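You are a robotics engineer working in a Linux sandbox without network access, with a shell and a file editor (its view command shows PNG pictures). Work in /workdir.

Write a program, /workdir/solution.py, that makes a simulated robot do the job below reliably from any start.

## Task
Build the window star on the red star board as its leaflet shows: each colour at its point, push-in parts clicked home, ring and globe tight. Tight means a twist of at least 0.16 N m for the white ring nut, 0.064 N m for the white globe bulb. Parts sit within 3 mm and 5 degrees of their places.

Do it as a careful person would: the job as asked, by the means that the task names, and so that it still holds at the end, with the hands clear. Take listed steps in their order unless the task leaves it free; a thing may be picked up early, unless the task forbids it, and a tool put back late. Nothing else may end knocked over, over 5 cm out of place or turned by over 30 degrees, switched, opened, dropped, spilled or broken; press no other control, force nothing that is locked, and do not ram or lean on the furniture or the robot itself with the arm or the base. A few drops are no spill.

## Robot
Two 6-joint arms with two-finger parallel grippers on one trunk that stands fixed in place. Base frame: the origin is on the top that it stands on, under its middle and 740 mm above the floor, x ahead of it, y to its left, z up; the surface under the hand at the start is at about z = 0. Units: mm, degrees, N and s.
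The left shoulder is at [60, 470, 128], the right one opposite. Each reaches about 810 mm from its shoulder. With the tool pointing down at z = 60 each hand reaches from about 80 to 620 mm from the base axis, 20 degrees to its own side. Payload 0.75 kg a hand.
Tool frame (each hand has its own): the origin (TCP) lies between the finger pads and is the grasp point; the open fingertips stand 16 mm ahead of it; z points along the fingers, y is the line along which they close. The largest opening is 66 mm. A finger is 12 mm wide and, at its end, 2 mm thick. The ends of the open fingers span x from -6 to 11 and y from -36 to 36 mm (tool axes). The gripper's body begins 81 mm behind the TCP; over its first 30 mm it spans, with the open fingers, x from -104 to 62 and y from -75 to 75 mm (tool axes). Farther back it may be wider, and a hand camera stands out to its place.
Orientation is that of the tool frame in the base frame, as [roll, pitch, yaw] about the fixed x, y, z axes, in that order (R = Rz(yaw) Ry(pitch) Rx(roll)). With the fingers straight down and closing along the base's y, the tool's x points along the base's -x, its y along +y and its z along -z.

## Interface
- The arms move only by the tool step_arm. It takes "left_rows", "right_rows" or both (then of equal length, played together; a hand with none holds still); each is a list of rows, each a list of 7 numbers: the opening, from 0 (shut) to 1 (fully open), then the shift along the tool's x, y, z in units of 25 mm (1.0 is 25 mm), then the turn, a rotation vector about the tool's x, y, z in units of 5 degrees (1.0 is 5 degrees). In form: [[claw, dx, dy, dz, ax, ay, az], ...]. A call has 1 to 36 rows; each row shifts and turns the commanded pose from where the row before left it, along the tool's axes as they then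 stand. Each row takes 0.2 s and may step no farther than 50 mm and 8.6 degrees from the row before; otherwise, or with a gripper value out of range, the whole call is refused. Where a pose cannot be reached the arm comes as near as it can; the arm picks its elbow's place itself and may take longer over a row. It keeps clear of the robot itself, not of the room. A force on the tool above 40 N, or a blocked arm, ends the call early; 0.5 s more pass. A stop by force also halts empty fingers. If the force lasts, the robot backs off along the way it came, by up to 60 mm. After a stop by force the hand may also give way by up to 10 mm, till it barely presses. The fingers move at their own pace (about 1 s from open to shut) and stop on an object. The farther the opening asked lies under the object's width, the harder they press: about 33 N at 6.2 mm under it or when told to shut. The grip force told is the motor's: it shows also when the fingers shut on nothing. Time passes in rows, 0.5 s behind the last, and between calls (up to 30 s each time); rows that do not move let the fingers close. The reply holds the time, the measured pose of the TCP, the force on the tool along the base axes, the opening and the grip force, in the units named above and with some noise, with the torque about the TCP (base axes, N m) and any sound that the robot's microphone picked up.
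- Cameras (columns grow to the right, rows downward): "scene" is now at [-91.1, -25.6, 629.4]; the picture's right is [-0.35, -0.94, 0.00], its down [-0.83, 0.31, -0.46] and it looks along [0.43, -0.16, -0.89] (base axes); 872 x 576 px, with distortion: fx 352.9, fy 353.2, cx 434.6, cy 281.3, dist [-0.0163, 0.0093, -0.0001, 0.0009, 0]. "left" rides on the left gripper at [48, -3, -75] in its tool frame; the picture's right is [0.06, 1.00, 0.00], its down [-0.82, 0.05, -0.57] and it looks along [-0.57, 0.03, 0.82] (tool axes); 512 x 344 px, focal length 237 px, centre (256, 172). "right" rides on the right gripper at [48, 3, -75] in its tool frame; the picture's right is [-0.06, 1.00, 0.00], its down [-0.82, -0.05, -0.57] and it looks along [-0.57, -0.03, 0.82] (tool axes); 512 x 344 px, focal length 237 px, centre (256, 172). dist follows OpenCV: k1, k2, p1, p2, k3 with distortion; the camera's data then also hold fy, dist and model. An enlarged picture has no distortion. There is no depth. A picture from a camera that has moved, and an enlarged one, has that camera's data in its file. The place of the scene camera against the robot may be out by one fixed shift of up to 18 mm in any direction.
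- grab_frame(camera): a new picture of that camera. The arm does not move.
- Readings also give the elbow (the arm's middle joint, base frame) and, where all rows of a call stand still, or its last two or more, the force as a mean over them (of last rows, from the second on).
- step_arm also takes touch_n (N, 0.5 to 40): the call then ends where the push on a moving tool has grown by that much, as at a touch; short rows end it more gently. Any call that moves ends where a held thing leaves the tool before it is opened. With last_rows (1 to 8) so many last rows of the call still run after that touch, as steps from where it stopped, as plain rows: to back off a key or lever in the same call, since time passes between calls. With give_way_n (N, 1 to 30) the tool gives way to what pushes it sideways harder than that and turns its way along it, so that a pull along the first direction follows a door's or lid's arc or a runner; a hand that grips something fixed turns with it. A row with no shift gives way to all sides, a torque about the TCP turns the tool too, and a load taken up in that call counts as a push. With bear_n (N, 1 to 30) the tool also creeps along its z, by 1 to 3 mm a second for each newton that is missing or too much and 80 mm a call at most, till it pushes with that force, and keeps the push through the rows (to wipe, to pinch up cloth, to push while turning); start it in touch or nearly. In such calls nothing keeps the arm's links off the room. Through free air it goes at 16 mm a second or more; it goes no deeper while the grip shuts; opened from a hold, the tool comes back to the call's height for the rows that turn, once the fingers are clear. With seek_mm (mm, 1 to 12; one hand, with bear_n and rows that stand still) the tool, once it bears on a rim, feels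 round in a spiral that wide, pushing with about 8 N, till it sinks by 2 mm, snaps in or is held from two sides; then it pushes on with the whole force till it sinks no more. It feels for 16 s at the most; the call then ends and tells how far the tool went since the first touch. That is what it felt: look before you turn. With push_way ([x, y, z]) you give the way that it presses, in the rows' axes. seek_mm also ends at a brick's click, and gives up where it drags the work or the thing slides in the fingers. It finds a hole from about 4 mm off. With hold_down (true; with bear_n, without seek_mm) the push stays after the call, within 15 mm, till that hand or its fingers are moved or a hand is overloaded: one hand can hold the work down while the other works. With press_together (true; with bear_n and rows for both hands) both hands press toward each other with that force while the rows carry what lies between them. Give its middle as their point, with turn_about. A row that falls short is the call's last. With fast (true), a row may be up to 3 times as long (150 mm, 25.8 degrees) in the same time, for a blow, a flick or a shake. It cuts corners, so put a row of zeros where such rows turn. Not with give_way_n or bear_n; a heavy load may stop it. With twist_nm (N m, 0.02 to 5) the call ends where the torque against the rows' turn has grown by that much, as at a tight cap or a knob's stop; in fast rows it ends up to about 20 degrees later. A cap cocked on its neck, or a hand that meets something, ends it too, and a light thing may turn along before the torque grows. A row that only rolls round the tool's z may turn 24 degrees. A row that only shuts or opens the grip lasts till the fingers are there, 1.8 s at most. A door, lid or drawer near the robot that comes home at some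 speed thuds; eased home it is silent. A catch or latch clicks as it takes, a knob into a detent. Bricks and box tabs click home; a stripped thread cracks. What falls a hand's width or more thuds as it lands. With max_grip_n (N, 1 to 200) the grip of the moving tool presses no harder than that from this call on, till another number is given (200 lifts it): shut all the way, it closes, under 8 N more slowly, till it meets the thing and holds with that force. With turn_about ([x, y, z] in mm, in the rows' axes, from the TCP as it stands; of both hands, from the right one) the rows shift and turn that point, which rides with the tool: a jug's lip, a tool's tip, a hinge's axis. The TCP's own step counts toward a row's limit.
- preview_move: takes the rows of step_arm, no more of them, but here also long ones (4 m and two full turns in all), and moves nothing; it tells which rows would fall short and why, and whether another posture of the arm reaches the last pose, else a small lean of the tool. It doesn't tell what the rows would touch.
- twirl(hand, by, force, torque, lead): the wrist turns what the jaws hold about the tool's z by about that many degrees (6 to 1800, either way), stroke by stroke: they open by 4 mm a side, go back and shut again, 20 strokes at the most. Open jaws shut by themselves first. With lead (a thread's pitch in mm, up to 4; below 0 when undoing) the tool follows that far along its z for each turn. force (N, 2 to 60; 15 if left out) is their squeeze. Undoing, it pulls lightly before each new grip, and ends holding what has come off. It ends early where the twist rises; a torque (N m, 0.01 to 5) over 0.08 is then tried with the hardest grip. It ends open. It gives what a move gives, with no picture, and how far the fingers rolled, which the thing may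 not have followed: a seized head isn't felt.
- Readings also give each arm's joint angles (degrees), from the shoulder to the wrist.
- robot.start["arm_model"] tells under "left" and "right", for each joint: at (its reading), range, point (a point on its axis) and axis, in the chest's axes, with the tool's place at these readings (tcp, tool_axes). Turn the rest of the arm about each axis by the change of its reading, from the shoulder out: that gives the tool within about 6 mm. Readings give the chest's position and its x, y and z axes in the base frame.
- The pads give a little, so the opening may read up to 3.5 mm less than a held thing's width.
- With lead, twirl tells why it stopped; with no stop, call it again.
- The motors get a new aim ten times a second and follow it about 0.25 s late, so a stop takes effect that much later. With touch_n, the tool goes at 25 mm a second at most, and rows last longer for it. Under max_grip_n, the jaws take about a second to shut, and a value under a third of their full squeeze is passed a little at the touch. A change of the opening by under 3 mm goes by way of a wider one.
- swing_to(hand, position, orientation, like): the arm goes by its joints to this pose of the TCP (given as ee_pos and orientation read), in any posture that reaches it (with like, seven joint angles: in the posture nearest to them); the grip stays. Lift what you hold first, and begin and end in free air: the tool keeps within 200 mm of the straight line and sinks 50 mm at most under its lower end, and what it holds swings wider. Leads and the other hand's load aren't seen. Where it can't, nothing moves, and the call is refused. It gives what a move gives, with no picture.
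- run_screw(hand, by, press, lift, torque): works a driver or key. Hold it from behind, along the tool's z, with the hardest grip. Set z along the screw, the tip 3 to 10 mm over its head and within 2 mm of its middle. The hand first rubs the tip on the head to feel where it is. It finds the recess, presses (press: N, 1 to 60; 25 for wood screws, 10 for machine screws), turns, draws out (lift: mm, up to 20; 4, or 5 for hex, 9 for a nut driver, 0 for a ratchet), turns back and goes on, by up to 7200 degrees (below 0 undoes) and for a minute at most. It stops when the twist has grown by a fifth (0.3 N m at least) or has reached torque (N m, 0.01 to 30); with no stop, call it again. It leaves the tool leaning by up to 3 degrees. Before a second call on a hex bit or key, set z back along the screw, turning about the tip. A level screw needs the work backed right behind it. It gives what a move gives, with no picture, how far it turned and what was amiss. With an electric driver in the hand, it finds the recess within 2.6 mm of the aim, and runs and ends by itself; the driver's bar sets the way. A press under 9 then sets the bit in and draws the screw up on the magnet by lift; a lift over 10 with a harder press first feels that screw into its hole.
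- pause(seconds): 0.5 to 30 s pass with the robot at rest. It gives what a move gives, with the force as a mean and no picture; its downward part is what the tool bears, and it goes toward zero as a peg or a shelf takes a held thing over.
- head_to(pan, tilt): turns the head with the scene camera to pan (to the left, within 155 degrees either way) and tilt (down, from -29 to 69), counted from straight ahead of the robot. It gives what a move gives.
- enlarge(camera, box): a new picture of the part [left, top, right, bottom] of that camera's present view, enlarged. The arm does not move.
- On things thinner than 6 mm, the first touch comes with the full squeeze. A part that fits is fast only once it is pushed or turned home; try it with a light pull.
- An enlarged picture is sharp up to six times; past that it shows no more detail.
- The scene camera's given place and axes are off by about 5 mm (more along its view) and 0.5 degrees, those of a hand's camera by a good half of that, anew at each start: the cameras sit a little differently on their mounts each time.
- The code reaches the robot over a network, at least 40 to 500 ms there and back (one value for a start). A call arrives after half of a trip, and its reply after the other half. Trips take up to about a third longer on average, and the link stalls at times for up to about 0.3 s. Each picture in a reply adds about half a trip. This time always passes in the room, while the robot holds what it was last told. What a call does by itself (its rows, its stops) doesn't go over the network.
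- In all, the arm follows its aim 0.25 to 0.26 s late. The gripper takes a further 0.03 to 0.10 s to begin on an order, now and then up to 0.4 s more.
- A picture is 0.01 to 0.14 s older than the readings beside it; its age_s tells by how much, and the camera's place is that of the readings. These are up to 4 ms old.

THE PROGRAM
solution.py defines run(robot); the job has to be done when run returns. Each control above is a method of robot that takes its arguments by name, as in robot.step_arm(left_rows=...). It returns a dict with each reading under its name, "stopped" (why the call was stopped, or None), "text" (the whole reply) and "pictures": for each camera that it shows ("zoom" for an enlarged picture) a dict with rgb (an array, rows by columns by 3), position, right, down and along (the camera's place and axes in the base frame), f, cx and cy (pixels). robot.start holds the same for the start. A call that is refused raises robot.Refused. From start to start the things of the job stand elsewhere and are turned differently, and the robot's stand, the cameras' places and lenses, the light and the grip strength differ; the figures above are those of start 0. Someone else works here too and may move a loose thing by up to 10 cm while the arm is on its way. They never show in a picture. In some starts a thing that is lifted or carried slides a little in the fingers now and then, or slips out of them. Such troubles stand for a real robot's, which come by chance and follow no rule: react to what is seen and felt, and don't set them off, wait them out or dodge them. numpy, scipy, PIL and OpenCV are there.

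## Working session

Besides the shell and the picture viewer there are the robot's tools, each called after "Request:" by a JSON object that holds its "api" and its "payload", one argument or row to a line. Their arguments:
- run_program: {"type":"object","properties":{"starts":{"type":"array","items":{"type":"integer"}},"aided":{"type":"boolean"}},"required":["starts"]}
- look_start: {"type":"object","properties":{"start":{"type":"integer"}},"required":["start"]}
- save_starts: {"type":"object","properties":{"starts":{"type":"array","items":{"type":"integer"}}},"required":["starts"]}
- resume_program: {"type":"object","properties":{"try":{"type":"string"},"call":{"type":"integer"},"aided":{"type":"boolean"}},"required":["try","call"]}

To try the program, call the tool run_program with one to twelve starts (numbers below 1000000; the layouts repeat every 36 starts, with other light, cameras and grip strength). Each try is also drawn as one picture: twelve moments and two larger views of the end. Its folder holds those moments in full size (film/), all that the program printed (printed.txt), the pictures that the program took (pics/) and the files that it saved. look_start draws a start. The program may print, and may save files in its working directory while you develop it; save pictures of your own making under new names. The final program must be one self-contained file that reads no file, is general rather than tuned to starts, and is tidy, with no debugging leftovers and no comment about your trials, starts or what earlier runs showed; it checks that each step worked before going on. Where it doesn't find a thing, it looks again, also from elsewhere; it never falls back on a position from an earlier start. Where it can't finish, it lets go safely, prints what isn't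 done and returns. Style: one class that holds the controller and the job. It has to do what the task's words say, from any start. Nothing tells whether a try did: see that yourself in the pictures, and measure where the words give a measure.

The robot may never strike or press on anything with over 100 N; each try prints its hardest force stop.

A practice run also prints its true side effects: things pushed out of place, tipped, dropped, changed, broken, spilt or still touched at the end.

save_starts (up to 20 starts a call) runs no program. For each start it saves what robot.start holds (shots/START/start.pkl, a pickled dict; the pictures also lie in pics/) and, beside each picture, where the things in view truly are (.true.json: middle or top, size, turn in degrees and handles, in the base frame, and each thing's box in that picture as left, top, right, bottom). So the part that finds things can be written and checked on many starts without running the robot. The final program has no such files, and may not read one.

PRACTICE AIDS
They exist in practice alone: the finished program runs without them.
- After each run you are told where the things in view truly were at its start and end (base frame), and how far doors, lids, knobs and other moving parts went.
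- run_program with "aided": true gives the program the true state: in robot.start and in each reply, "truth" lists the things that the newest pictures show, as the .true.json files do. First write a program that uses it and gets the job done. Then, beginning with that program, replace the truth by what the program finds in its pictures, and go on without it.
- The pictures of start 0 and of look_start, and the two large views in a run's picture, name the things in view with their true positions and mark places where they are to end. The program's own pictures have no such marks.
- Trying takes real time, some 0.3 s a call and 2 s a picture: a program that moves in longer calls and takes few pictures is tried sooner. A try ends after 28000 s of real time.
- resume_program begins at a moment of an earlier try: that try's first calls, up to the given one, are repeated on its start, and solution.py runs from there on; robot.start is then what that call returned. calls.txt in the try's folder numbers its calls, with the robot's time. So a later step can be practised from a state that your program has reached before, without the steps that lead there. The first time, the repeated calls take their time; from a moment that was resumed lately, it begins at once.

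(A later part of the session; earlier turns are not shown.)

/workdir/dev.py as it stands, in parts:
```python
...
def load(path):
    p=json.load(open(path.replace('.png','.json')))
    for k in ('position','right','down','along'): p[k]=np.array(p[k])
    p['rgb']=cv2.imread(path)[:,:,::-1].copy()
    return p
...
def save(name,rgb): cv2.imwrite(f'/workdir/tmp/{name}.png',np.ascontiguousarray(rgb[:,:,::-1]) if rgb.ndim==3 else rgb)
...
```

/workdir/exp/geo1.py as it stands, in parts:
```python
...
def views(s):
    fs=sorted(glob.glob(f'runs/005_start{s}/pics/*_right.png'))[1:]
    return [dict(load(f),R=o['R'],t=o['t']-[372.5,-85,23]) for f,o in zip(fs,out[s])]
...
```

View /workdir/tmp/a.png

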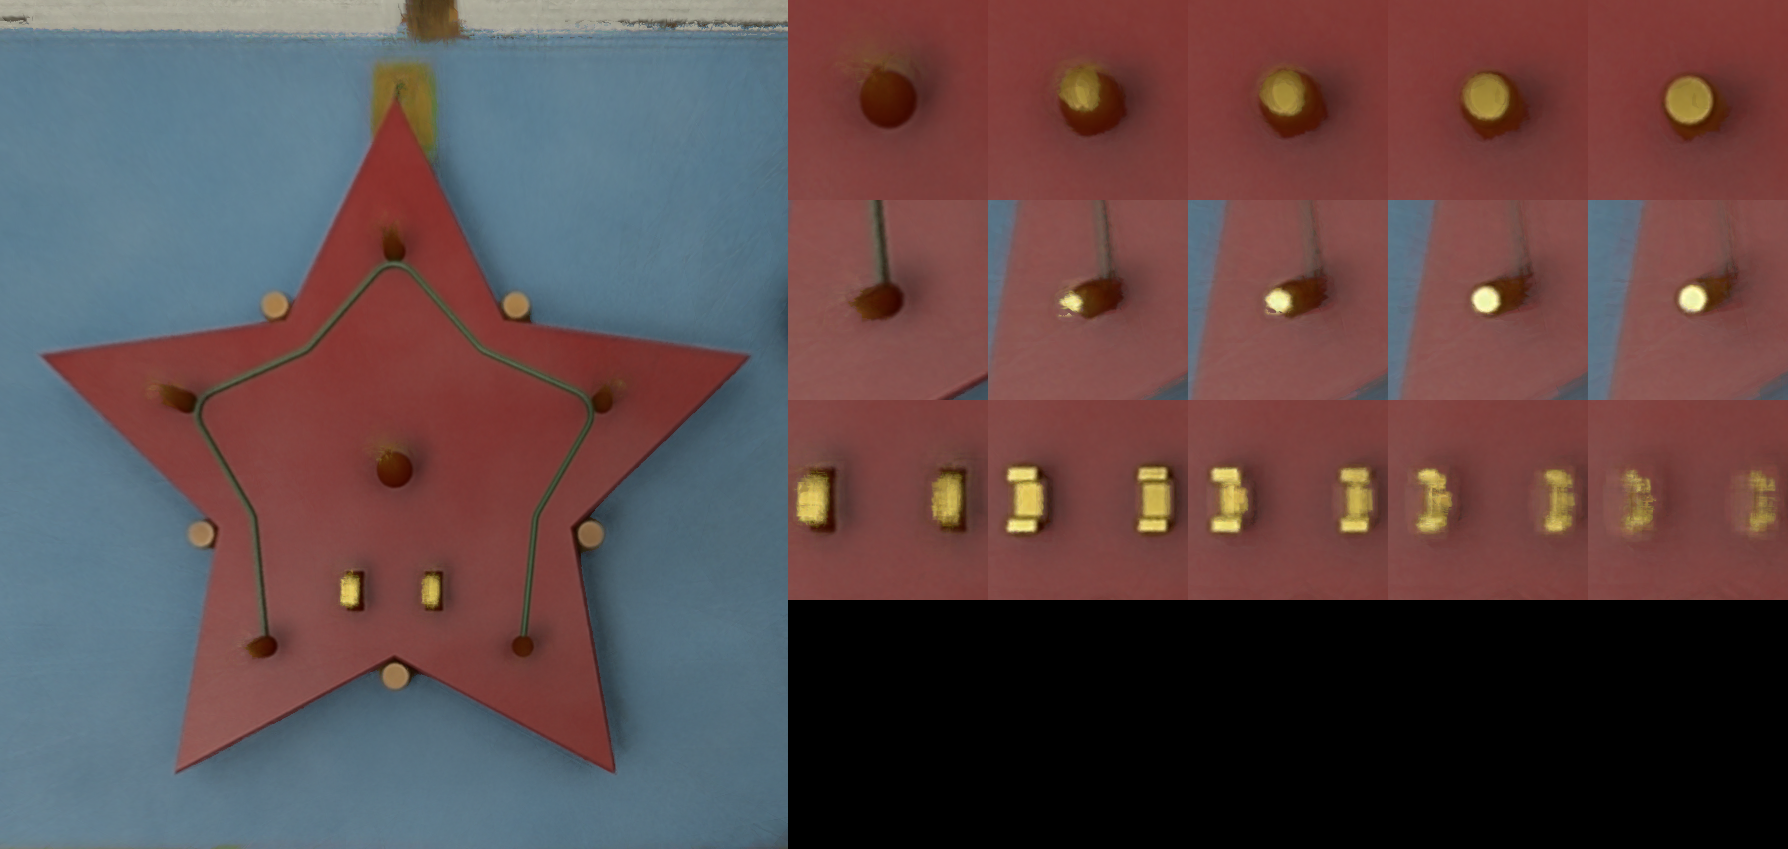

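```bash
cd /workdir; cat > src/a_head.py <<'E'
"""Builds the window star on the red star board.

The head camera finds the board and the parts. Each arm is then calibrated against the board with
its hand camera. Every part is looked at before it is gripped, measured in the fingers, set on its
place and looked at again. Lengths are in mm, angles in degrees, poses are 4 x 4 matrices.
"""
import itertools
import math

import cv2
import numpy as np
from scipy.ndimage import gaussian_filter1d

cv2.setNumThreads(1)

X, Y, Z = np.eye(3)

# ---------------------------------------------------------------- poses


def unit(vector):
    vector = np.asarray(vector, float)
    return vector / (np.linalg.norm(vector, axis=-1, keepdims=True) + 1e-12)


def turn(vector):
    """The rotation matrix of a rotation vector."""
    return cv2.Rodrigues(np.radians(np.asarray(vector, float)))[0]


def turn_of(rotation):
    """The rotation vector of a rotation matrix."""
    return np.degrees(cv2.Rodrigues(np.ascontiguousarray(rotation[:3, :3]))[0].ravel())


def pose_of(position=(0, 0, 0), rotation=np.eye(3)):
    pose = np.eye(4)
    pose[:3, :3], pose[:3, 3] = rotation, position
    return pose


def inverse(pose):
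    return pose_of(-pose[:3, :3].T @ pose[:3, 3], pose[:3, :3].T)


def carry(pose, points):
    return np.asarray(points, float) @ pose[:3, :3].T + pose[:3, 3]


def shifted(pose, shift):
    return pose_of(pose[:3, 3] + shift, pose[:3, :3])


def moved(pose, step):
    """The pose shifted by step[:3] and turned about its own origin by step[3:], in outer axes."""
    return pose_of(pose[:3, 3] + step[:3], turn(step[3:]) @ pose[:3, :3])


def step_between(start, end):
    return np.r_[end[:3, 3] - start[:3, 3], turn_of(end[:3, :3] @ start[:3, :3].T)]


def angle_between(first, second):
    return math.degrees(math.acos(np.clip(unit(first) @ unit(second), -1, 1)))


def lean(first, second):
    """The smallest rotation that takes one direction to another."""
    axis = np.cross(first, second)
    if np.linalg.norm(axis) < 1e-9:
        axis = np.cross(first, X if abs(first[0]) < 0.9 else Y)
    return turn(unit(axis) * angle_between(first, second))


def heading(degrees):
    return np.array([math.cos(math.radians(degrees)), math.sin(math.radians(degrees)), 0.0])


def bearing(vector):
    return math.degrees(math.atan2(vector[1], vector[0]))


def wrapped(degrees, period=360):
    return (degrees + period / 2) % period - period / 2


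# ---------------------------------------------------------------- arms

SIDE = {"right": 1, "left": -1}
DOWN = np.diag([-1.0, 1.0, -1.0])


def arm_geometry(start, hand):
    """Link lengths and joint ranges, taken from the robot's own model."""
    model = start["arm_model"][hand]
    points = np.array(model["point"]) + np.round(start["chest position"])
    shoulder, elbow, wrist = points[1], points[3], points[5]
    outward = heading(SIDE[hand] * model["at"][0])
    upper = elbow - shoulder
    return {
        "side": SIDE[hand],
        "shoulder": shoulder,
        "upper": np.linalg.norm(upper),
        "crook": math.degrees(math.atan2(upper @ outward, upper[2])) - model["at"][1],
        "fore": np.linalg.norm(wrist - elbow),
        "hand": np.linalg.norm(np.array(model["tcp"]) - model["point"][5]),
        "range": np.delete(np.array(model["range"]), 2, axis=0),
    }


def forward(arm, joints):
    """The tool's pose at these joint angles."""
    waist = turn(Z * arm["side"] * joints[0])
    elbow = arm["shoulder"] + waist @ turn(Y * (joints[1] + arm["crook"])) @ Z * arm["upper"]
    fore = waist @ turn(Y * (joints[1] + joints[2]))
    tool = fore @ turn(Z * arm["side"] * joints[3]) @ turn(Y * joints[4]) @ turn(Z * arm["side"] * joints[5])
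    return pose_of(elbow + fore[:, 2] * arm["fore"] + tool[:, 2] * arm["hand"], tool)


def backward(arm, tool):
    """The joint angles, elbow up, for a pose of the tool; None beyond the arm's length."""
    wrist = tool[:3, 3] - tool[:3, 2] * arm["hand"] - arm["shoulder"]
    out, upper, fore = math.hypot(wrist[0], wrist[1]), arm["upper"], arm["fore"]
    cosine = (out ** 2 + wrist[2] ** 2 - upper ** 2 - fore ** 2) / (2 * upper * fore)
    if abs(cosine) >= 1:
        return None
    bend = math.acos(cosine)
    rise = math.atan2(out, wrist[2]) - math.atan2(fore * math.sin(bend), upper + fore * cosine)
    waist = bearing(wrist)
    rest = (turn(Z * waist) @ turn(Y * math.degrees(rise + bend))).T @ tool[:3, :3]
    return np.array([
        arm["side"] * waist,
        math.degrees(rise) - arm["crook"],
        math.degrees(bend) + arm["crook"],
        arm["side"] * bearing(rest[:, 2]),
        math.degrees(math.acos(np.clip(rest[2, 2], -1, 1))),
        arm["side"] * math.degrees(math.atan2(rest[2, 1], -rest[2, 0])),
    ])


E
cat > src/b_shapes.py <<'E'
# ---------------------------------------------------------------- shapes


def lathe(profile, paint, centre, spacing=2.0):
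    """A solid of revolution about z.

    profile runs anticlockwise round its cross-section as (radius, height); paint lists
    (up to this height, colour). The shape's origin lies at the height `centre`.
    """
    corners = np.array(profile, float) - [0, centre]
    sides = np.roll(corners, -1, axis=0) - corners
    normals = unit(np.c_[sides[:, 1], -sides[:, 0]])
    flanks, rims = [], []
    for index, (corner, side, normal) in enumerate(zip(corners, sides, normals)):
        count = max(1, round(np.linalg.norm(side) / spacing))
        if abs(normal[0]) > 0.05 and corner[0] + side[0] / 2 > 0:
            flanks += [[*(corner + side * (k + 0.5) / count), *normal] for k in range(count)]
        if corner[0] > 1 and normal @ normals[index - 1] < 0.8:
            count = int(np.clip(math.tau * corner[0] / spacing, 16, 48))
            rims += [[*corner, *unit(normal + normals[index - 1]), math.tau * k / count] for k in range(count)]
    section = np.zeros((640, 320), np.uint8)
    both_halves = [np.round((corners * [way, 1] + [32, 64]) * 5).astype(np.int32) for way in (1, -1)]
    for half in both_halves:
        cv2.fillPoly(section, [half], 1)
    return {
        "corners": corners,
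        "flanks": np.array(flanks),
        "rims": np.array(rims),
        "section": cv2.erode(section, np.ones((3, 3)))[:, 160:].astype(bool),
        "paint": [(top - centre, colour) for top, colour in paint],
        "low": corners[:, 1].min(),
        "high": corners[:, 1].max(),
        "radius": corners[:, 0].max(),
    }


def lathe_outline(shape, eye):
    """The edges of a solid of revolution that an eye sees: points, tangents, normals, colours."""
    radius, height, out, up = shape["flanks"].T
    cosine = (out * radius - up * (eye[2] - height)) / (out * max(math.hypot(eye[0], eye[1]), 1e-6))
    grazed = np.abs(cosine) < 0.98
    flanks, spread = shape["flanks"][grazed], np.arccos(cosine[grazed])
    towards = math.atan2(eye[1], eye[0])
    radius, height, out, up, angle = np.r_[np.c_[flanks, towards + spread], np.c_[flanks, towards - spread],
                                           shape["rims"]].T
    radial = np.c_[np.cos(angle), np.sin(angle), 0 * angle]
    points = radial * radius[:, None] + Z * height[:, None]
    normals = radial * out[:, None] + Z * up[:, None]
    rays = unit(eye - points)
    tangents = np.cross(Z, radial)
    tangents[:2 * len(flanks)] = np.cross(normals, rays)[:2 * len(flanks)]
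    steps = np.r_[0.6:6:0.6, 6:60:1.5]
    probes = (points + 0.25 * normals)[:, None] + rays[:, None] * np.r_[steps, -steps][None, :, None]
    solid = shape["section"][np.clip((probes[..., 2] + 64) * 5 + 0.5, 0, 639).astype(int),
                             np.clip(np.hypot(probes[..., 0], probes[..., 1]) * 5 + 0.5, 0, 159).astype(int)]
    seen = ~solid[:, :len(steps)].any(axis=1)
    tops, names = zip(*shape["paint"])
    colours = np.array(names, "U8")[np.minimum(np.searchsorted(tops, height), len(tops) - 1)]
    colours[solid[:, len(steps):].any(axis=1)] = "inner"
    return points[seen], tangents[seen], normals[seen], colours[seen]


def border(corners, height, colour, spacing, margin=5.0):
    """Edge samples round a level polygon whose corners run anticlockwise."""
    corners = np.c_[np.array(corners, float)[:, :2], np.full(len(corners), height)]
    samples = []
    for start, end in zip(corners, np.roll(corners, -1, axis=0)):
        length, along = np.linalg.norm(end - start), unit(end - start)
        for distance in np.linspace(margin, length - margin, max(2, int(length / spacing))):
            samples.append((start + along * distance, along, np.cross(along, Z), colour))
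    return samples


def ring(centre, radius, colour, count, outward=1):
    """Edge samples round a level circle; the colour lies against the outward direction."""
    rays = [heading(360 * k / count) for k in range(count)]
    return [(centre + ray * radius, np.cross(Z, ray), ray * outward, colour) for ray in rays]


def drawing(samples):
    """A shape given by fixed edge samples."""
    return {"edges": tuple(np.array(column) for column in zip(*samples))}


def outline(shape, eye):
    return shape["edges"] if "edges" in shape else lathe_outline(shape, eye)


def star_corners(outer, inner):
    return [heading(36 * k) * (inner if k % 2 else outer) for k in range(10)]


def box_corners(left, right, near, far):
    return [(near, right), (far, right), (far, left), (near, left)]


E
cat > src/d_fit.py <<'E'
# ---------------------------------------------------------------- pictures


def picture_pose(picture):
    axes = np.array([picture["right"], picture["down"], picture["along"]], float).T
    left, _, right = np.linalg.svd(axes)
    return pose_of(picture["position"], left @ right)


def make_view(picture, pose, balance=np.ones(3)):
    """A picture with its camera's pose; `hidden` tells which points the robot covers."""
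    return {
        "rgb": picture["rgb"].astype(np.float32) * np.asarray(balance, np.float32),
        "pose": pose,
        "f": picture["f"],
        "centre": np.array([picture["cx"], picture["cy"]]) - 0.5,
        "maps": {},
        "hidden": None,
    }


def project(view, points):
    seen = (np.asarray(points, float) - view["pose"][:3, 3]) @ view["pose"][:3, :3]
    return seen[..., :2] / np.maximum(seen[..., 2:], 1.0) * view["f"] + view["centre"]


def rays_of(view, pixels):
    flat = (np.asarray(pixels, float) - view["centre"]) / view["f"]
    return unit(np.concatenate([flat, np.ones_like(flat[..., :1])], axis=-1) @ view["pose"][:3, :3].T)


def on_level(view, pixels, height):
    rays, eye = rays_of(view, pixels), view["pose"][:3, 3]
    return eye + rays * (height - eye[2]) / np.minimum(rays[..., 2:], -1e-3)


def in_picture(view, pixels, margin=3):
    rows, columns = view["rgb"].shape[:2]
    return (pixels >= margin).all(axis=-1) & (pixels <= [columns - 1 - margin, rows - 1 - margin]).all(axis=-1)


def sample(image, pixels):
    """The image's values at a row or a grid of pixels."""
    grid = np.asarray(pixels, np.float32)
    values = cv2.remap(image, grid if grid.ndim == 3 else grid[None], None, cv2.INTER_LINEAR,
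                       borderMode=cv2.BORDER_REPLICATE)
    return values if grid.ndim == 3 else values[0]


def find_edges(view, shape, pose, spread, by_colour):
    """Searches across the shape's outline for edges, about three spreads (mm) to either side."""
    eye = view["pose"][:3, 3]
    points, tangents, normals, colours = outline(shape, carry(inverse(pose), eye))
    points, tangents, normals = carry(pose, points), tangents @ pose[:3, :3].T, normals @ pose[:3, :3].T
    keep = in_picture(view, project(view, points)) & ((points - eye) @ view["pose"][:3, 2] > 20)
    if view["hidden"] is not None and keep.any():
        keep[keep] = ~view["hidden"](points[keep])
    if keep.sum() < 3:
        return None
    points, tangents, normals, colours = points[keep], tangents[keep], normals[keep], colours[keep]
    pixels = project(view, points)
    along = unit(project(view, points + 0.1 * tangents) - pixels)
    across = np.c_[-along[:, 1], along[:, 0]]
    across[((project(view, points + 0.1 * normals) - pixels) * across).sum(axis=1) < 0] *= -1

    seen = (points - eye) @ view["pose"][:3, :3]
    scale = view["f"] / seen[:, 2]
    gain = np.c_[across, -(across * seen[:, :2]).sum(axis=1) / seen[:, 2]] @ view["pose"][:3, :3].T * scale[:, None]
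    jacobian = np.c_[gain, np.radians(np.cross(points - pose[:3, 3], gain))]

    width = max(spread * np.median(scale), 1.0)
    offsets = np.linspace(-1, 1, 41) * (3 * width + 4)
    pitch = offsets[1] - offsets[0]
    grid = pixels[:, None] + across[:, None] * offsets[None, :, None]
    blur = max(0.8 / pitch, 0.8)
    strip = sum(sample(view["rgb"], grid + along[:, None] * shift) for shift in (-1.2, 0, 1.2)) / 3
    slope = gaussian_filter1d(strip, blur, axis=1, order=1) * blur
    strength = np.linalg.norm(slope, axis=2) / (12 + 0.15 * strip.mean(axis=(1, 2)))[:, None]
    for colour in set(colours) - {"inner", "any"}:
        chosen = colours == colour
        shade = sample(colour_map(view, colour), grid[chosen])
        if by_colour:
            strength[chosen] = -5 * blur * gaussian_filter1d(shade, blur, axis=1, order=1)
        else:
            drop = -2.5 * 3 * blur * gaussian_filter1d(shade, 3 * blur, axis=1, order=1)
            strength[chosen] *= np.clip(0.3 + 2 * drop, 0.3, 1)
    strength = np.maximum(strength - 0.06, 0) * in_picture(view, grid, 1)

    before, peak, after = strength[:, :-2], strength[:, 1:-1], strength[:, 2:]
    is_peak = (peak > before) & (peak >= after)
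    places = offsets[1:-1] + pitch * 0.5 * (before - after) / np.minimum(before - 2 * peak + after, -1e-6) * is_peak
    power = peak ** 2 * is_peak
    quality = power / (power + 0.02 + 0.25 * power.max(axis=1, keepdims=True))
    return {"jacobian": jacobian, "places": places, "quality": quality, "width": width, "colours": colours,
            "pixels": pixels, "across": across, "scale": scale}


def fit(views, shape, pose, doubt, spreads, prior=None):
    """Moves a shape until its outline lies on the edges in the views.

    doubt holds the standard deviations of the prior pose (shift, turn), spreads the falling
    search widths in mm. The result holds the pose, its information matrix, and the share and
    number of outline points that found an edge.
    """
    prior = pose if prior is None else prior
    stiffness = np.diag(np.asarray(doubt, float) ** -2) if np.ndim(doubt) == 1 else doubt
    information, matched, outer = np.zeros((6, 6)), np.zeros(1), np.ones(1, bool)
    for stage, spread in enumerate(spreads):
        found = [find_edges(view, shape, pose, spread, stage < len(spreads) - 2) for view in views]
        found = [edges for edges in found if edges is not None]
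        if not found:
            return {"pose": pose, "information": np.zeros((6, 6)), "share": 0.0, "outer": 0.0, "count": 0.0}
        step = np.zeros(6)
        for narrowing in (1.0, 0.8, 0.6, 0.5):
            information, pull, matched = np.zeros((6, 6)), -stiffness @ step_between(prior, pose), []
            for edges in found:
                jacobian, width = edges["jacobian"], max(edges["width"] * narrowing, 0.7)
                misses = edges["places"] - (jacobian @ step)[:, None]
                weights = edges["quality"] / (1 + 0.5 * (misses / width) ** 2) ** 2
                best = np.arange(len(weights)), weights.argmax(axis=1)
                weight = weights[best] / width ** 2
                information += jacobian.T @ (jacobian * weight[:, None])
                pull += jacobian.T @ (weight * edges["places"][best])
                matched.append(np.minimum(weights[best] / 0.6, 1))
            step = np.linalg.solve(information + stiffness, pull)
        pose = moved(pose, step)
        matched = np.concatenate(matched)
        outer = np.concatenate([edges["colours"] != "inner" for edges in found])
    return {"pose": pose, "information": information, "share": matched.mean(), "count": matched.sum(),
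            "outer": matched[outer].sum() / max(outer.sum(), 1)}


E
cat > tmp/x.py <<'E'
import sys; sys.path[:0]=['/workdir']
from dev import *
# colour statistics from truth in start pictures
import collections
C=collections.defaultdict(list)
for s in range(18):
    d=pickle.load(open(f'shots/{s}/start.pkl','rb'))
    row=[]
    for cam in ('scene','right','left'):
        im=d['pictures'][cam]['rgb'].astype(float)+1
        r,g,b=im[...,0],im[...,1],im[...,2]
        m=(b>r*1.15)&(g>r*1.05)&(b<g*1.45)&(b>g)&(g>40)
        v=np.median(im[m],0) if m.sum()>300 else np.full(3,np.nan)
        row+=[v[1],np.log(v[0]/v[1]),np.log(v[2]/v[1])]
    print(s,np.array(row))
E
python3 tmp/x.py
```

```text
0 [93.   -0.15  0.07 99.   -0.19  0.1  88.   -0.2   0.13]
1 [118.    -0.2    0.13 124.    -0.21   0.14 112.    -0.18   0.17]
2 [106.    -0.2    0.1   98.    -0.25   0.12 104.    -0.21   0.12]
3 [ 93.    -0.26   0.13 102.    -0.19   0.1  122.    -0.23   0.14]
4 [113.    -0.21   0.13 105.    -0.2    0.13  95.    -0.31   0.19]
5 [101.    -0.2    0.1   93.    -0.22   0.12 112.    -0.22   0.09]
6 [102.    -0.22   0.09 108.    -0.16   0.07  94.    -0.23   0.13]
7 [110.    -0.21   0.14 113.    -0.18   0.18 120.    -0.17   0.13]
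8 [98.   -0.2   0.11 99.   -0.23  0.11 98.   -0.22  0.21]
9 [105.    -0.21   0.13 111.    -0.2    0.1  103.    -0.18   0.12]
10 [108.    -0.22   0.11  86.    -0.22   0.1  118.    -0.23   0.12]
11 [100.    -0.21   0.1  102.    -0.19   0.12  96.    -0.17   0.15]
12 [104.    -0.24   0.14  97.    -0.22   0.13 100.    -0.19   0.12]
13 [104.    -0.14   0.08  98.    -0.18   0.1  103.    -0.22   0.14]
14 [ 89.    -0.18   0.12 101.    -0.26   0.14  94.    -0.2    0.14]
15 [104.    -0.24   0.14 122.    -0.23   0.12  83.    -0.23   0.17]
16 [ 96.    -0.17   0.11 114.    -0.17   0.11  93.    -0.18   0.1 ]
17 [110.    -0.2    0.12 100.    -0.21   0.11 126.    -0.17   0.14]
```

```bash
cd /workdir; cat > tmp/x.py <<'E'
import sys; sys.path[:0]=['/workdir']
from dev import *
def panel(files):
    W=np.zeros((700,700)); S=np.zeros((700,700,3))
    for f in files:
        im=cv2.GaussianBlur(load(f)['rgb'].astype(np.float32),(0,0),1)+4
        r,g,b=im[...,0],im[...,1],im[...,2]
        m=(b>r*1.15)&(g>r*1.05)&(b<g*1.45)&(b>g)&(g>40)
        if m.sum()<3000: continue
        im=im*(np.array([82,100,113])/np.median(im[m],0)).astype(np.float32); r,g,b=im[...,0],im[...,1],im[...,2]
        gr=cv2.morphologyEx(im,cv2.MORPH_GRADIENT,np.ones((3,3))).max(2)<14
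        u=np.clip((np.log(r/g)+1.2)*200,0,699).astype(int)[gr]; v=np.clip((1.2-np.log(b/g))*200,0,699).astype(int)[gr]
        np.add.at(W,(v,u),1); np.add.at(S,(v,u),im[gr])
    W=cv2.blur(W,(3,3)); S=cv2.blur(S,(3,3))
    o=np.where((W>0.8)[...,None],np.clip(S/(W[...,None]+1e-9)*1.3,0,255),255).astype(np.uint8)
    for k in np.arange(-2.25,2.3,.25):
        cv2.line(o,(int((k+1.2)*200),0),(int((k+1.2)*200),699),(200,200,200) if k else (0,0,0)); cv2.line(o,(0,int((1.2-k)*200)),(699,int((1.2-k)*200)),(200,200,200) if k else (0,0,0))
        cv2.putText(o,f'{k:g}',(int((k+1.2)*200),12),0,.4,(0,0,0)); cv2.putText(o,f'{k:g}',(0,int((1.2-k)*200)),0,.4,(0,0,0))
    return o
zs=[f for s in (0,1,2,5,6,11) for i,f in enumerate(sorted(glob.glob(f'runs/005_start{s}/pics/*_zoom.png'))) if i in (0,1,5,6,4)]
hs=[f for s in (0,1,2,5,6,11) for f in sorted(glob.glob(f'runs/005_start{s}/pics/*_right.png'))[37:49]]
save('a',np.hstack([panel(zs),panel(hs)]))
E
python3 tmp/x.py
```

```text
(no output)
```

View /workdir/tmp/a.png

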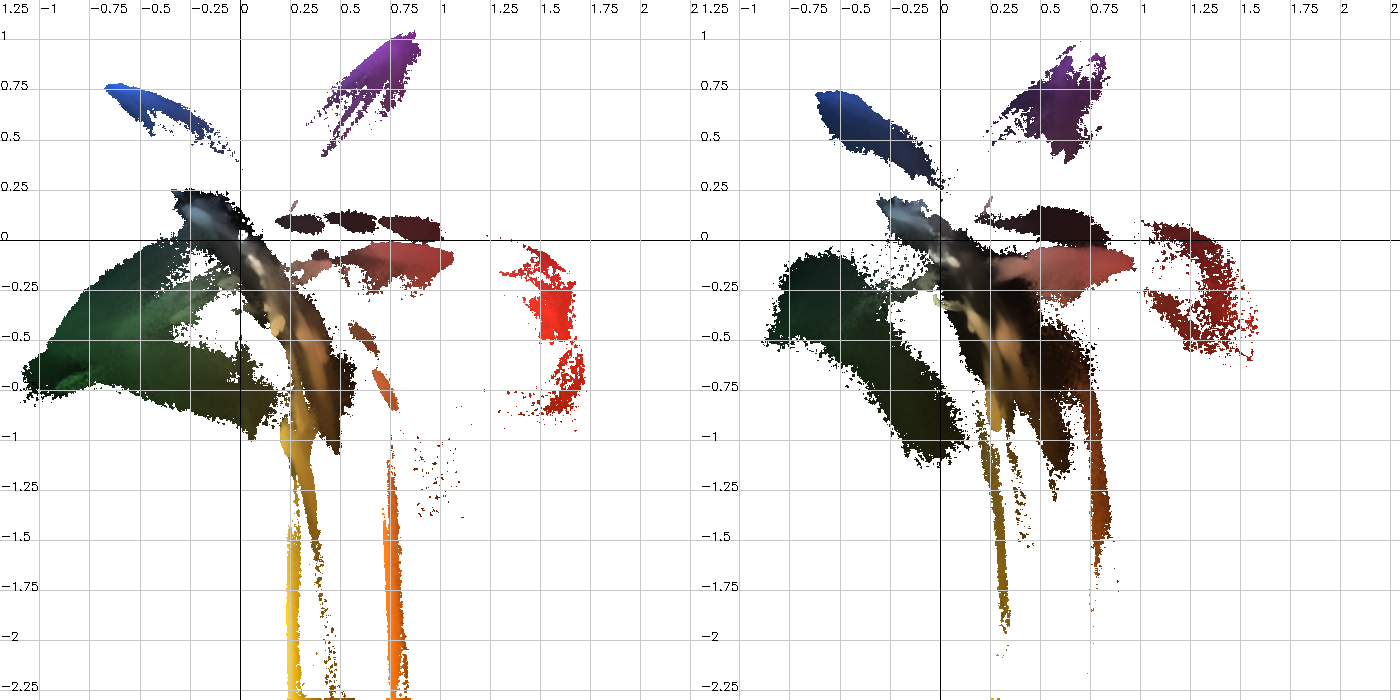

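```bash
cd /workdir; cat > src/c_kit.py <<'E'
# ---------------------------------------------------------------- the kit
# The board's frame has its origin on the table under the centre pin and its x towards the hanger.

MAT_TOP = 11.0
BOARD_TOP = 21.0
MAT = box_corners(430, -450, -135, 160)
PINS = [heading(72 * k) * 72 for k in range(5)]
BOARD = drawing(border(star_corners(125, 62), BOARD_TOP, "board", 4))
BOARD_AND_MAT = drawing(border(star_corners(125, 62), BOARD_TOP, "board", 4) + border(MAT, MAT_TOP, "mat", 12))
BULB_COLOURS = ("yellow", "red", "blue", "orange", "purple")


def arc(radius, height, first, last, count):
    return [(radius * math.cos(a), height + radius * math.sin(a)) for a in np.radians(np.linspace(first, last, count))]


SHAPES = {
    "sleeve": lathe([(4.5, 0), (11, 0), (11, 16), (8, 16), (8, 39), (7, 40), (4.5, 40), (3.5, 39), (3.5, 1)],
                    [(40, "green")], 20),
    "holder": lathe([(7, 0), (18, 0), (18, 16), (13, 16), (13, 32), (14, 32), (14, 48.5), (12.5, 50), (7, 50)],
                    [(50, "white")], 25),
    "nut": lathe([(14, 0), (22, 0), (22, 12), (14, 12)], [(12, "white")], 6),
    "globe": lathe([(0, 0), (4, 0), (6, 2), *arc(20, 40, -72, 90, 25)], [(20.5, "any"), (60, "white")], 30),
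    "cup": lathe([(9, 0), (12, 0), (18.5, 6), (18.5, 14), (17, 14), (17, 7), (9, 1.5)], [(14, "any")], 7),
    "fuse": lathe([(0, 0), (3.2, 0), (3.2, 6), (2.9, 6), (2.9, 26), (3.2, 26), (3.2, 32), (0, 32)], [(32, "any")], 16),
    **{colour: lathe([(0, 0), (3.3, 0), (3.3, 12), (7, 12), (7, 22), (6, 22), (8, 26), (9.1, 30), (9.2, 34),
                      (8.6, 39), (7, 44), (4.8, 49), (2, 53.3), (0, 54)], [(22.5, "green"), (54, colour)], 27)
       for colour in BULB_COLOURS},
}


def ramp(value, zero, one):
    return np.clip((value - zero) / (one - zero), 0, 1)


def colour_map(view, colour):
    """How much each pixel looks like a colour, from 0 to 1."""
    maps = view["maps"]
    if "chroma" not in maps:
        logs = np.log(cv2.GaussianBlur(view["rgb"], (0, 0), 0.8) + 4)
        maps["chroma"] = logs[..., 0] - logs[..., 1], logs[..., 2] - logs[..., 1], np.exp(logs.max(axis=2))
    if colour not in maps:
        red, blue, light = maps["chroma"]
        maps[colour] = {
            "mat": lambda: ramp(blue - red, 0.02, 0.22) * ramp(abs(red + blue + 0.07), 0.3, 0.15) * ramp(light, 35, 80),
            "board": lambda: ramp(red + blue, 0.02, 0.25) * ramp(blue, 0.3, 0.15) * ramp(light, 30, 110),
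            "gold": lambda: ramp(blue + 1.3 * red, -0.3, -0.6) * ramp(red, 0.05, 0.15) * ramp(light, 25, 70),
            "green": lambda: ramp(red + 0.5 * blue, -0.17, -0.35) * ramp(red, 0.22, 0.1) * ramp(blue, 0.12, 0.0),
            "white": lambda: ramp(red - blue, -0.12, 0.05) * ramp(red - blue, 0.75, 0.5) * ramp(light, 50, 75)
            * ramp(red + blue, 0.2, 0.08),
            "yellow": lambda: ramp(blue + 1.3 * red, -0.4, -0.9) * ramp(red, 0.1, 0.18) * ramp(red, 0.58, 0.48),
            "orange": lambda: ramp(red, 0.52, 0.68) * ramp(red, 1.2, 1.0) * ramp(blue, -0.5, -0.9),
            "red": lambda: ramp(red, 0.85, 1.2) * ramp(blue, -1.3, -1.0) * ramp(blue, 0.45, 0.25),
            "blue": lambda: ramp(blue, 0.22, 0.45) * ramp(red, 0.2, 0.0),
            "purple": lambda: ramp(blue, 0.15, 0.4) * ramp(red, 0.05, 0.3),
        }[colour]().astype(np.float32)
    return maps[colour]


def white_balance(rgb):
    """The channel gains that give the mat its usual colour; None where too little of it shows."""
    red, green, blue = cv2.split(cv2.GaussianBlur(rgb, (0, 0), 1).astype(np.float32) + 4)
    mat = (blue > 1.15 * red) & (green > 1.05 * red) & (blue > green) & (blue < 1.45 * green) & (green > 40)
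    if mat.sum() < 3000:
        return None
    return np.array([78, 96, 109]) / np.median(rgb[mat], axis=0)


E
cat > mk.sh <<'E'
#!/bin/bash
cd /workdir; cat src/*.py > star.py; if [ -n "$1" ]; then cat star.py "$@" > solution.py; fi
E
chmod +x mk.sh; ./mk.sh; cat >> dev.py <<'E'
def overlay(view,items,zoom=1,box=None):
    import star as S
    im=np.clip(view['rgb'],0,255).astype(np.uint8); o=np.zeros(2)
    if box is not None:
        c=np.round(S.project(view,box[0])).astype(int); h=int(box[1]*view['f']/np.linalg.norm(view['pose'][:3,3]-box[0]))
        im=cv2.copyMakeBorder(im,2000,2000,2000,2000,0)[c[1]-h+2000:c[1]+h+2000,c[0]-h+2000:c[0]+h+2000]; o=c-h; zoom=box[2]/(2*h)
        if im.shape[0]!=2*h or im.shape[1]!=2*h: return np.zeros((box[2],box[2],3),np.uint8)
    im=cv2.resize(im,None,fx=zoom,fy=zoom,interpolation=cv2.INTER_CUBIC)
    for it in items:
        sh,pose=it[:2]; col=it[2] if len(it)>2 else (255,0,255)
        P,T,N,C=S.outline(sh,S.carry(S.inverse(pose),view['pose'][:3,3])); P=S.carry(pose,P)
        if view.get('hidden') is not None: k=~view['hidden'](P); P=P[k]; C=C[k]
        for uv,c in zip((S.project(view,P)-o+.5)*zoom-.5,C):
            if abs(uv).max()<5000: cv2.circle(im,tuple(int(v*16) for v in uv),14,(0,255,255) if c=='inner' else col,-1,cv2.LINE_AA,4)
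    return im
def kindof(name):
    w=name.split()
    return {'globe':'globe','push-in':w[0]}.get(w[1],w[-1])
E
cat > exp/geo2.py <<'E'
import sys; sys.path[:0]=['/workdir']
from dev import *
import star as S
def scene(s):
    fs=sorted(glob.glob(f'runs/005_start{s}/pics/*_zoom.png')); del fs[2]
    ps=[load(f) for f in fs]; V=[S.make_view(p,S.picture_pose(p),S.white_balance(p['rgb'])) for p in ps]
    m=S.colour_map(V[0],'board')>.5; n,l,st,c=cv2.connectedComponentsWithStats(cv2.morphologyEx(m.astype(np.uint8),cv2.MORPH_CLOSE,np.ones((9,9)))); c=S.on_level(V[0],c[1+st[1:,4].argmax()],21)
    r=S.fit(V[:1],S.BOARD,S.pose_of(c-[0,0,21]),[20,20,20,1,1,3],[6,4,2,1,1])
    r=S.fit(V,S.BOARD_AND_MAT,r['pose'],[20,20,20,1,1,3],[4,2,1,1,.6,.6])
    print(s,r['pose'][:3,3],S.turn_of(r['pose']),r['share'])
    fix=S.pose_of([372.5,-85,0])@S.inverse(r['pose'])
    for v in V: v['pose']=fix@v['pose']
    return V,pickle.load(open(f'runs/005_start{s}/log.pkl','rb'))[0][2]['truth']
if __name__=='__main__':
  ims=[]
  for s in (0,1,2,5,6,11):
    V,truth=scene(s); E=[]
    for t in truth:
        k=kindof(t['name'])
        if k not in S.SHAPES or t['tilt'] or k=='fuse': continue
        vs=[v for v in V[2:] if S.in_picture(v,S.project(v,t['centre']),60)][:1]
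        if not vs: continue
        r=S.fit(vs,S.SHAPES[k],S.pose_of(t['centre']),[5,5,.01,.01,.01,.01],[3,2,1,.5,.5])
        E.append(f"{k} {(r['pose'][:2,3]-t['centre'][:2]).round(1)} {r['share']:.2f}")
        if s in (2,5) and k not in [a for a,b,c in ims if c==s] and k not in ('red',): ims.append((k,overlay(vs[0],[(S.SHAPES[k],r['pose'])],box=(t['centre'],34,290)),s))
    print('  ','; '.join(E))
  save('a',grid([b for a,b,c in ims],6))
E
time python3 exp/geo2.py
```

```text
0 [381.89 -86.23   9.95] [0.13 0.06 0.46] 0.6758670232173719
   cup [-0.6 -1.1] 0.47; cup [-1.8 -0.6] 0.45; cup [-0.4 -1.2] 0.46; cup [-1.8  0.2] 0.44; holder [-2.5  0.1] 0.42; nut [-0.9 -0.5] 0.63; globe [-1.7 -0.5] 0.68; sleeve [-2.  -0.1] 0.51; yellow [-1.6 -0.1] 0.57; sleeve [-1.3 -0.4] 0.60; red [ 0.4 -1.4] 0.68; sleeve [-1.5 -0.4] 0.57; blue [-1.  -0.8] 0.59
1 [367.04 -83.99  10.22] [ 0.31 -0.03 -0.08] 0.7032359474288019
   cup [-1.8 -0.1] 0.40; cup [-1.2 -0.7] 0.42; cup [-1.9 -0.5] 0.41; cup [-1.7  0.1] 0.42; holder [-0.7 -0.6] 0.38; nut [-0.3 -0.6] 0.58; globe [ 1.5 -2.8] 0.56; sleeve [-1.7 -0.1] 0.51; yellow [-1.1 -0.6] 0.58; sleeve [-2.2 -0.1] 0.52; red [-0.4 -0.7] 0.63; sleeve [-2.2 -0.2] 0.53; blue [-1.7 -0.4] 0.58
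2 [368.96 -85.06  12.12] [-0.11  0.05  0.5 ] 0.6930285487174113
   cup [-1.5 -0.5] 0.42; cup [-2.  -0.3] 0.49; cup [-0.5 -1.1] 0.41; cup [-1.5 -0.2] 0.42; cup [-1.1 -0.5] 0.48; holder [-2.2  0.3] 0.40; nut [-1.2 -0.5] 0.57; globe [-1.1 -0.7] 0.58; sleeve [-1.7 -0.3] 0.53; yellow [-0.5 -0.5] 0.61; sleeve [-1.4 -0.5] 0.57; red [-2.  -0.3] 0.53; sleeve [-1.7 -0.3] 0.53; blue [ 0.1 -0.9] 0.63
5 [383.62 -81.07   6.23] [-0.24 -0.09  0.17] 0.6894603410644864
   cup [-1.4 -0.5] 0.47; cup [-1.4 -0.7] 0.45; cup [-1.6 -0.2] 0.44; cup [-2.  -0.4] 0.46; holder [-1.9 -0.1] 0.40; nut [-1.2 -0.4] 0.58; globe [-1.3 -0.6] 0.66; sleeve [-1.7 -0.3] 0.54; yellow [-0.5 -0.8] 0.59; sleeve [-0.8 -0.5] 0.56; red [-2.3 -0.3] 0.55; sleeve [-2.5 -0.2] 0.57
6 [380.89 -81.21  12.92] [-0.07  0.28 -0.18] 0.705270481788875
   cup [-1.9 -0.2] 0.37; cup [-1.2 -0.3] 0.40; cup [-1.6 -0.1] 0.42; cup [-1.1 -0.5] 0.45; cup [-1.8 -0.1] 0.45; nut [-0.6 -0.8] 0.61; globe [-1.8 -0.4] 0.66; sleeve [-1.9 -0.1] 0.50; yellow [ 0.3 -1.3] 0.63; sleeve [-1.1 -0.7] 0.59; sleeve [-1.6 -0.3] 0.55; blue [-1.7 -0.3] 0.58
11 [376.85 -85.96   8.77] [ 0.57  0.19 -0.1 ] 0.6762416802849156
   cup [-2.1 -0.5] 0.45; cup [-1.6 -0.8] 0.43; cup [-1.5 -0.6] 0.43; cup [-1.1 -0.8] 0.47; cup [-1.8 -0.7] 0.42; holder [-2.2  0.4] 0.41; nut [-0.5 -1. ] 0.60; sleeve [-2.2 -0.2] 0.56; yellow [-1.  -0.6] 0.67; red [-0.4 -0.7] 0.64; sleeve [-2.  -0.1] 0.53; blue [-2.2 -0. ] 0.56
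real	0m3.731s
user	0m3.620s
sys	0m0.262s
```

View /workdir/tmp/a.png

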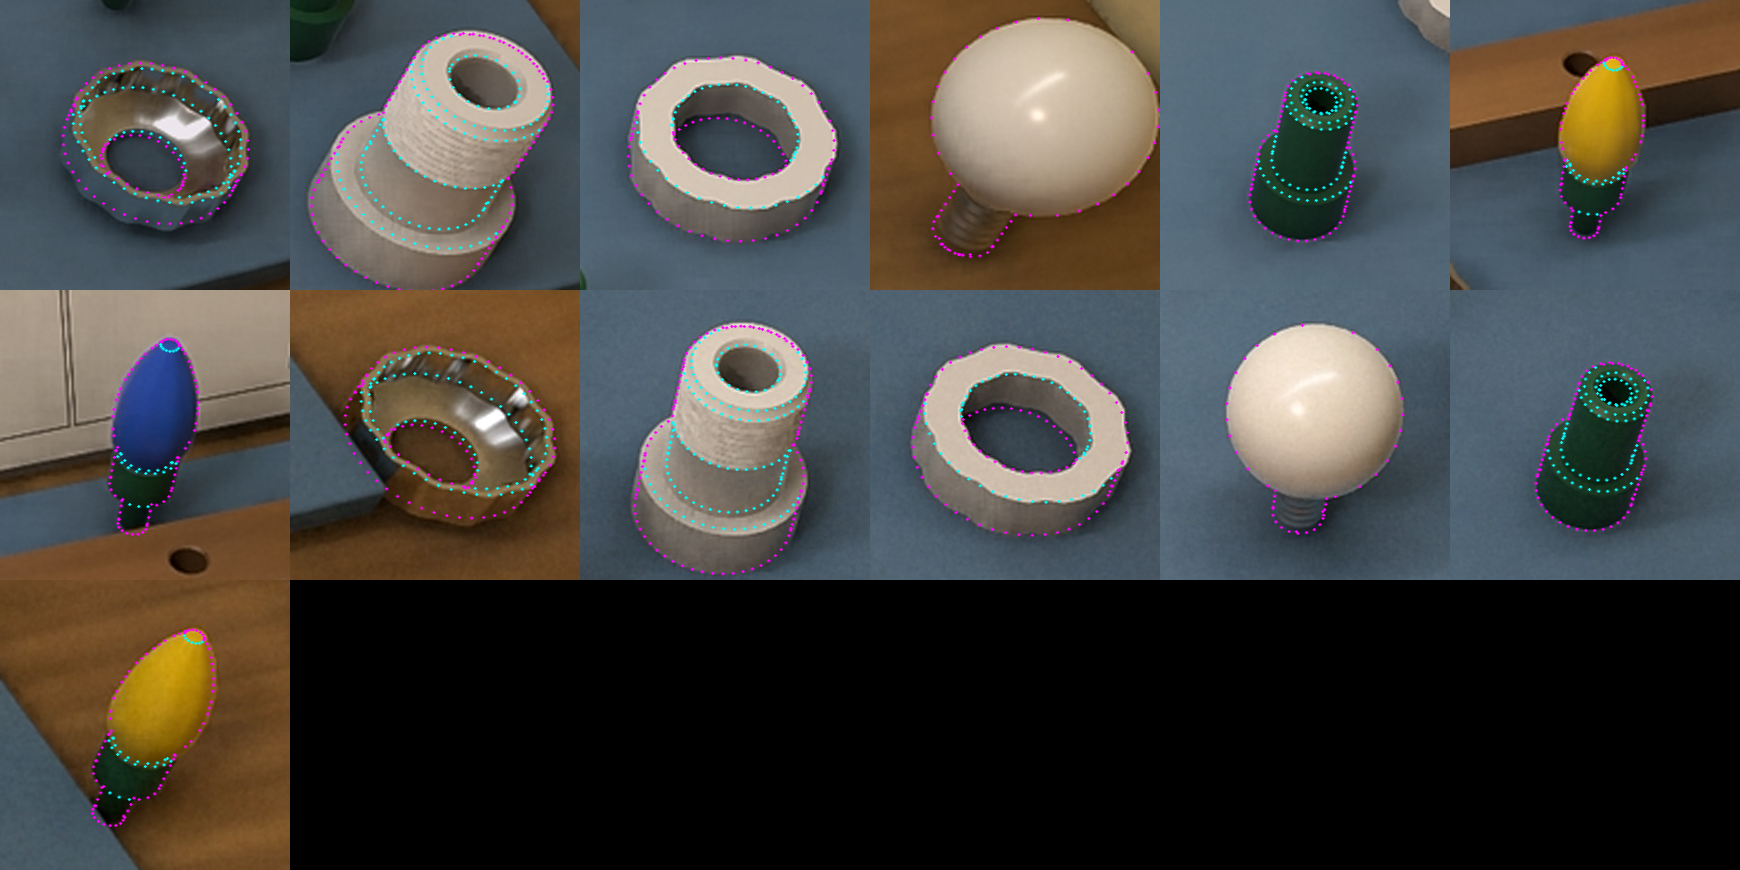

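```bash
cd /workdir; cat > tmp/x.py <<'E'
import sys; sys.path[:0]=['/workdir','/workdir/exp']
from geo2 import *
from scipy.optimize import least_squares
# joint: camera fix + board pos + mat dims from truth parts
res=[]
for s in (0,1,2,5,6,11):
    V,truth=scene(s); rows=[]
    def add(vs,sh,pose,extra):
        for v in vs:
            e=S.find_edges(v,sh,pose,.6,False)
            if e is None: continue
            w=e['quality']/(1+(e['places']/2)**2); b=(np.arange(len(w)),w.argmax(1)); ok=w[b]>.4
            rows.append((e['jacobian'][ok],e['places'][b][ok],pose,extra,S.on_level(v,e['pixels'][ok],11),e['colours'][ok]))
    P=[];Q=[];D=[]
    for t in truth:
        k=kindof(t['name'])
        if k not in ('sleeve','globe','nut','red','blue','yellow') or t['tilt']: continue
        vs=[v for v in V[2:] if S.in_picture(v,S.project(v,t['centre']),60)][:1]
        if not vs: continue
        r=S.fit(vs,S.SHAPES[k],S.pose_of(t['centre']),[5,5,.01,.01,.01,.01],[3,2,1,.5,.5]); P.append(t['centre']); D.append(S.unit(r['pose'][:3,3]-vs[0]['pose'][:3,3]))
    P=np.array(P);D=np.array(D); eye=V[0]['pose'][:3,3]
    E=[]
    for v in V:
        e=S.find_edges(v,S.BOARD_AND_MAT,S.pose_of([372.5,-85,0]),1,False)
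        w=e['quality']/(1+(e['places']/4)**2); b=(np.arange(len(w)),w.argmax(1)); ok=w[b]>.4
        E+=list(zip(S.rays_of(v,e['pixels']+e['across']*e['places'][b][:,None])[ok],e['colours'][ok]))
    res.append((eye,P,D,np.array([a for a,c in E if c=='mat']),np.array([a for a,c in E if c=='board'])))
def f(x):
    o=[]
    for i,(eye,P,D,M,B) in enumerate(res):
        e=eye+x[9+6*i:12+6*i]; R=S.turn(x[12+6*i:15+6*i]); pl=lambda d,z:(e+(d@R.T)*((z-e[2])/(d@R.T)[:,2])[:,None])[:,:2]
        o.append((pl(D,P[:,2])-P[:,:2]).ravel()*2)
        m=pl(M,11)-x[:2]; d=np.c_[m[:,0]-x[2],m[:,0]-x[3],m[:,1]-x[4],m[:,1]-x[5]]; o.append(d[np.arange(len(d)),abs(d).argmin(1)])
        b=pl(B,x[8])-x[:2]; a=abs((np.arctan2(b[:,1],b[:,0])+np.pi/5)%(2*np.pi/5)-np.pi/5); b=np.hypot(*b.T)[:,None]*np.c_[np.cos(a),np.sin(a)]
        t=np.array([x[6],0]); d=S.unit(x[7]*np.array([np.cos(np.pi/5),np.sin(np.pi/5)])-t); o.append((b-t)@[d[1],-d[0]])
    return np.concatenate(o)
r=least_squares(f,np.r_[372.5,-85,-135,160,-450,430,125,62,21,np.zeros(36)],loss='cauchy',f_scale=.4); print(r.x[:9],np.median(abs(r.fun))); print(r.x[9:].reshape(6,6))
# fingers
ims=[]
for h in ('right','left'):
    A=[]
    for s in range(18):
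        d=pickle.load(open(f'shots/{s}/start.pkl','rb')); p=d['pictures'][h]
        T=S.pose_of(d[h+'_ee_pos'],Rot.from_euler('xyz',d[h+'_orientation'],degrees=True).as_matrix()); M=S.inverse(T)@S.picture_pose(p); A.append(np.r_[M[:3,3],S.turn_of(M)])
        g=S.arm_geometry(d,h)
        if s<3: print({k:v for k,v in g.items() if k!='range'}, S.backward(g,T)-np.delete(d[h+'_joint angles'],2))
    print(h,np.mean(A,0).round(3).tolist(),np.std(A,0))
    if h=='right': M0=S.pose_of(np.mean(A,0)[:3],S.turn(np.mean(A,0)[3:]))
he={0:[-0.51,2.7,0.94,-0.04,-0.09,-0.03],1:[-2.3,1.72,4.55,-0.08,-0.46,0.02],2:[-1.67,-3.16,0.07,-0.19,-0.28,0.08],5:[-3.1,-1.3,2.41,-0.35,0.03,-0.09],6:[1.71,0.22,-1.55,0.07,-0.01,0.11],11:[3.7,0.45,-2.52,0.15,-0.21,0.02]}
for s in he:
    ps=[load(f) for f in sorted(glob.glob(f'runs/005_start{s}/pics/*_right.png'))]; p=dict(ps[0],rgb=np.mean([p['rgb'] for p in ps],0))
    v=S.make_view(p,S.moved(M0,np.array(he[s])))
    for y in (33,-33):
        xx,zz=np.meshgrid(np.arange(-30,30,.2),np.arange(25,-65,-.2)); im=np.clip(S.sample(v['rgb'],S.project(v,np.dstack([xx,xx*0+y,zz])))*1.8,0,255).astype(np.uint8)
        im[25::50,::3]=[255,255,0]; im[::3,::50]=[255,255,0]; im[125,:]=[255,0,0]
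        if s in (0,1,2,5,6,11): ims.append(im)
save('a',grid(ims,6))
E
python3 tmp/x.py | tail -17
```

```text
6 [380.89 -81.21  12.92] [-0.07  0.28 -0.18] 0.705270481788875
11 [376.85 -85.96   8.77] [ 0.57  0.19 -0.1 ] 0.6762416802849156
[ 371.23  -84.55 -134.38  161.09 -449.35  429.62  124.21   61.69   24.83] 0.07853957253939334
[[ 5.54 -0.33  1.97  0.04  0.34 -0.02]
 [ 5.46 -0.42  1.94  0.05  0.34 -0.01]
 [ 5.38 -0.3   1.79  0.04  0.33 -0.02]
 [ 5.66 -0.15  1.94  0.03  0.35 -0.02]
 [ 5.52 -0.22  1.91  0.04  0.33 -0.02]
 [ 5.66 -0.4   2.06  0.05  0.35 -0.01]]
{'side': 1, 'shoulder': array([  60., -470.,  128.]), 'upper': np.float64(305.92351985422766), 'crook': 11.231797479015334, 'fore': np.float64(299.99239990373087), 'hand': np.float64(199.74238408510098)} [ 0.03 -0.03  0.11  0.02 -0.17  0.02]
{'side': 1, 'shoulder': array([  60., -470.,  128.]), 'upper': np.float64(305.87879952687143), 'crook': 11.222204133266837, 'fore': np.float64(300.0387308332043), 'hand': np.float64(199.72964226674014)} [ 0.08 -0.04  0.01 -0.03  0.03  0.07]
{'side': 1, 'shoulder': array([  60., -470.,  128.]), 'upper': np.float64(305.9179465150745), 'crook': 11.220619032576618, 'fore': np.float64(299.9805827049478), 'hand': np.float64(199.7355000995066)} [ 0.03 -0.   -0.02 -0.02 -0.07 -0.01]
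right [48.09, 2.914, -74.595, -26.869, -28.526, 90.206] [0.75 0.92 0.26 0.07 0.05 0.06]
{'side': -1, 'shoulder': array([ 60., 470., 128.]), 'upper': np.float64(305.85342894922724), 'crook': 11.222645859369457, 'fore': np.float64(300.05826100942465), 'hand': np.float64(199.7401562030029)} [-0.05  0.02 -0.02 -0.    0.    0.06]
{'side': -1, 'shoulder': array([ 60., 470., 128.]), 'upper': np.float64(305.91328836779877), 'crook': 11.224484707489225, 'fore': np.float64(299.9875664090097), 'hand': np.float64(199.74230898835629)} [-0.02 -0.03  0.05  0.01 -0.02 -0.01]
{'side': -1, 'shoulder': array([ 60., 470., 128.]), 'upper': np.float64(305.9132393342923), 'crook': 11.234408794382755, 'fore': np.float64(299.94449486530004), 'hand': np.float64(199.73830378773118)} [-0.04 -0.11  0.03 -0.   -0.02  0.07]
left [47.555, -3.037, -74.67, -28.068, -26.453, 83.619] [0.42 0.38 0.43 0.05 0.05 0.06]
```

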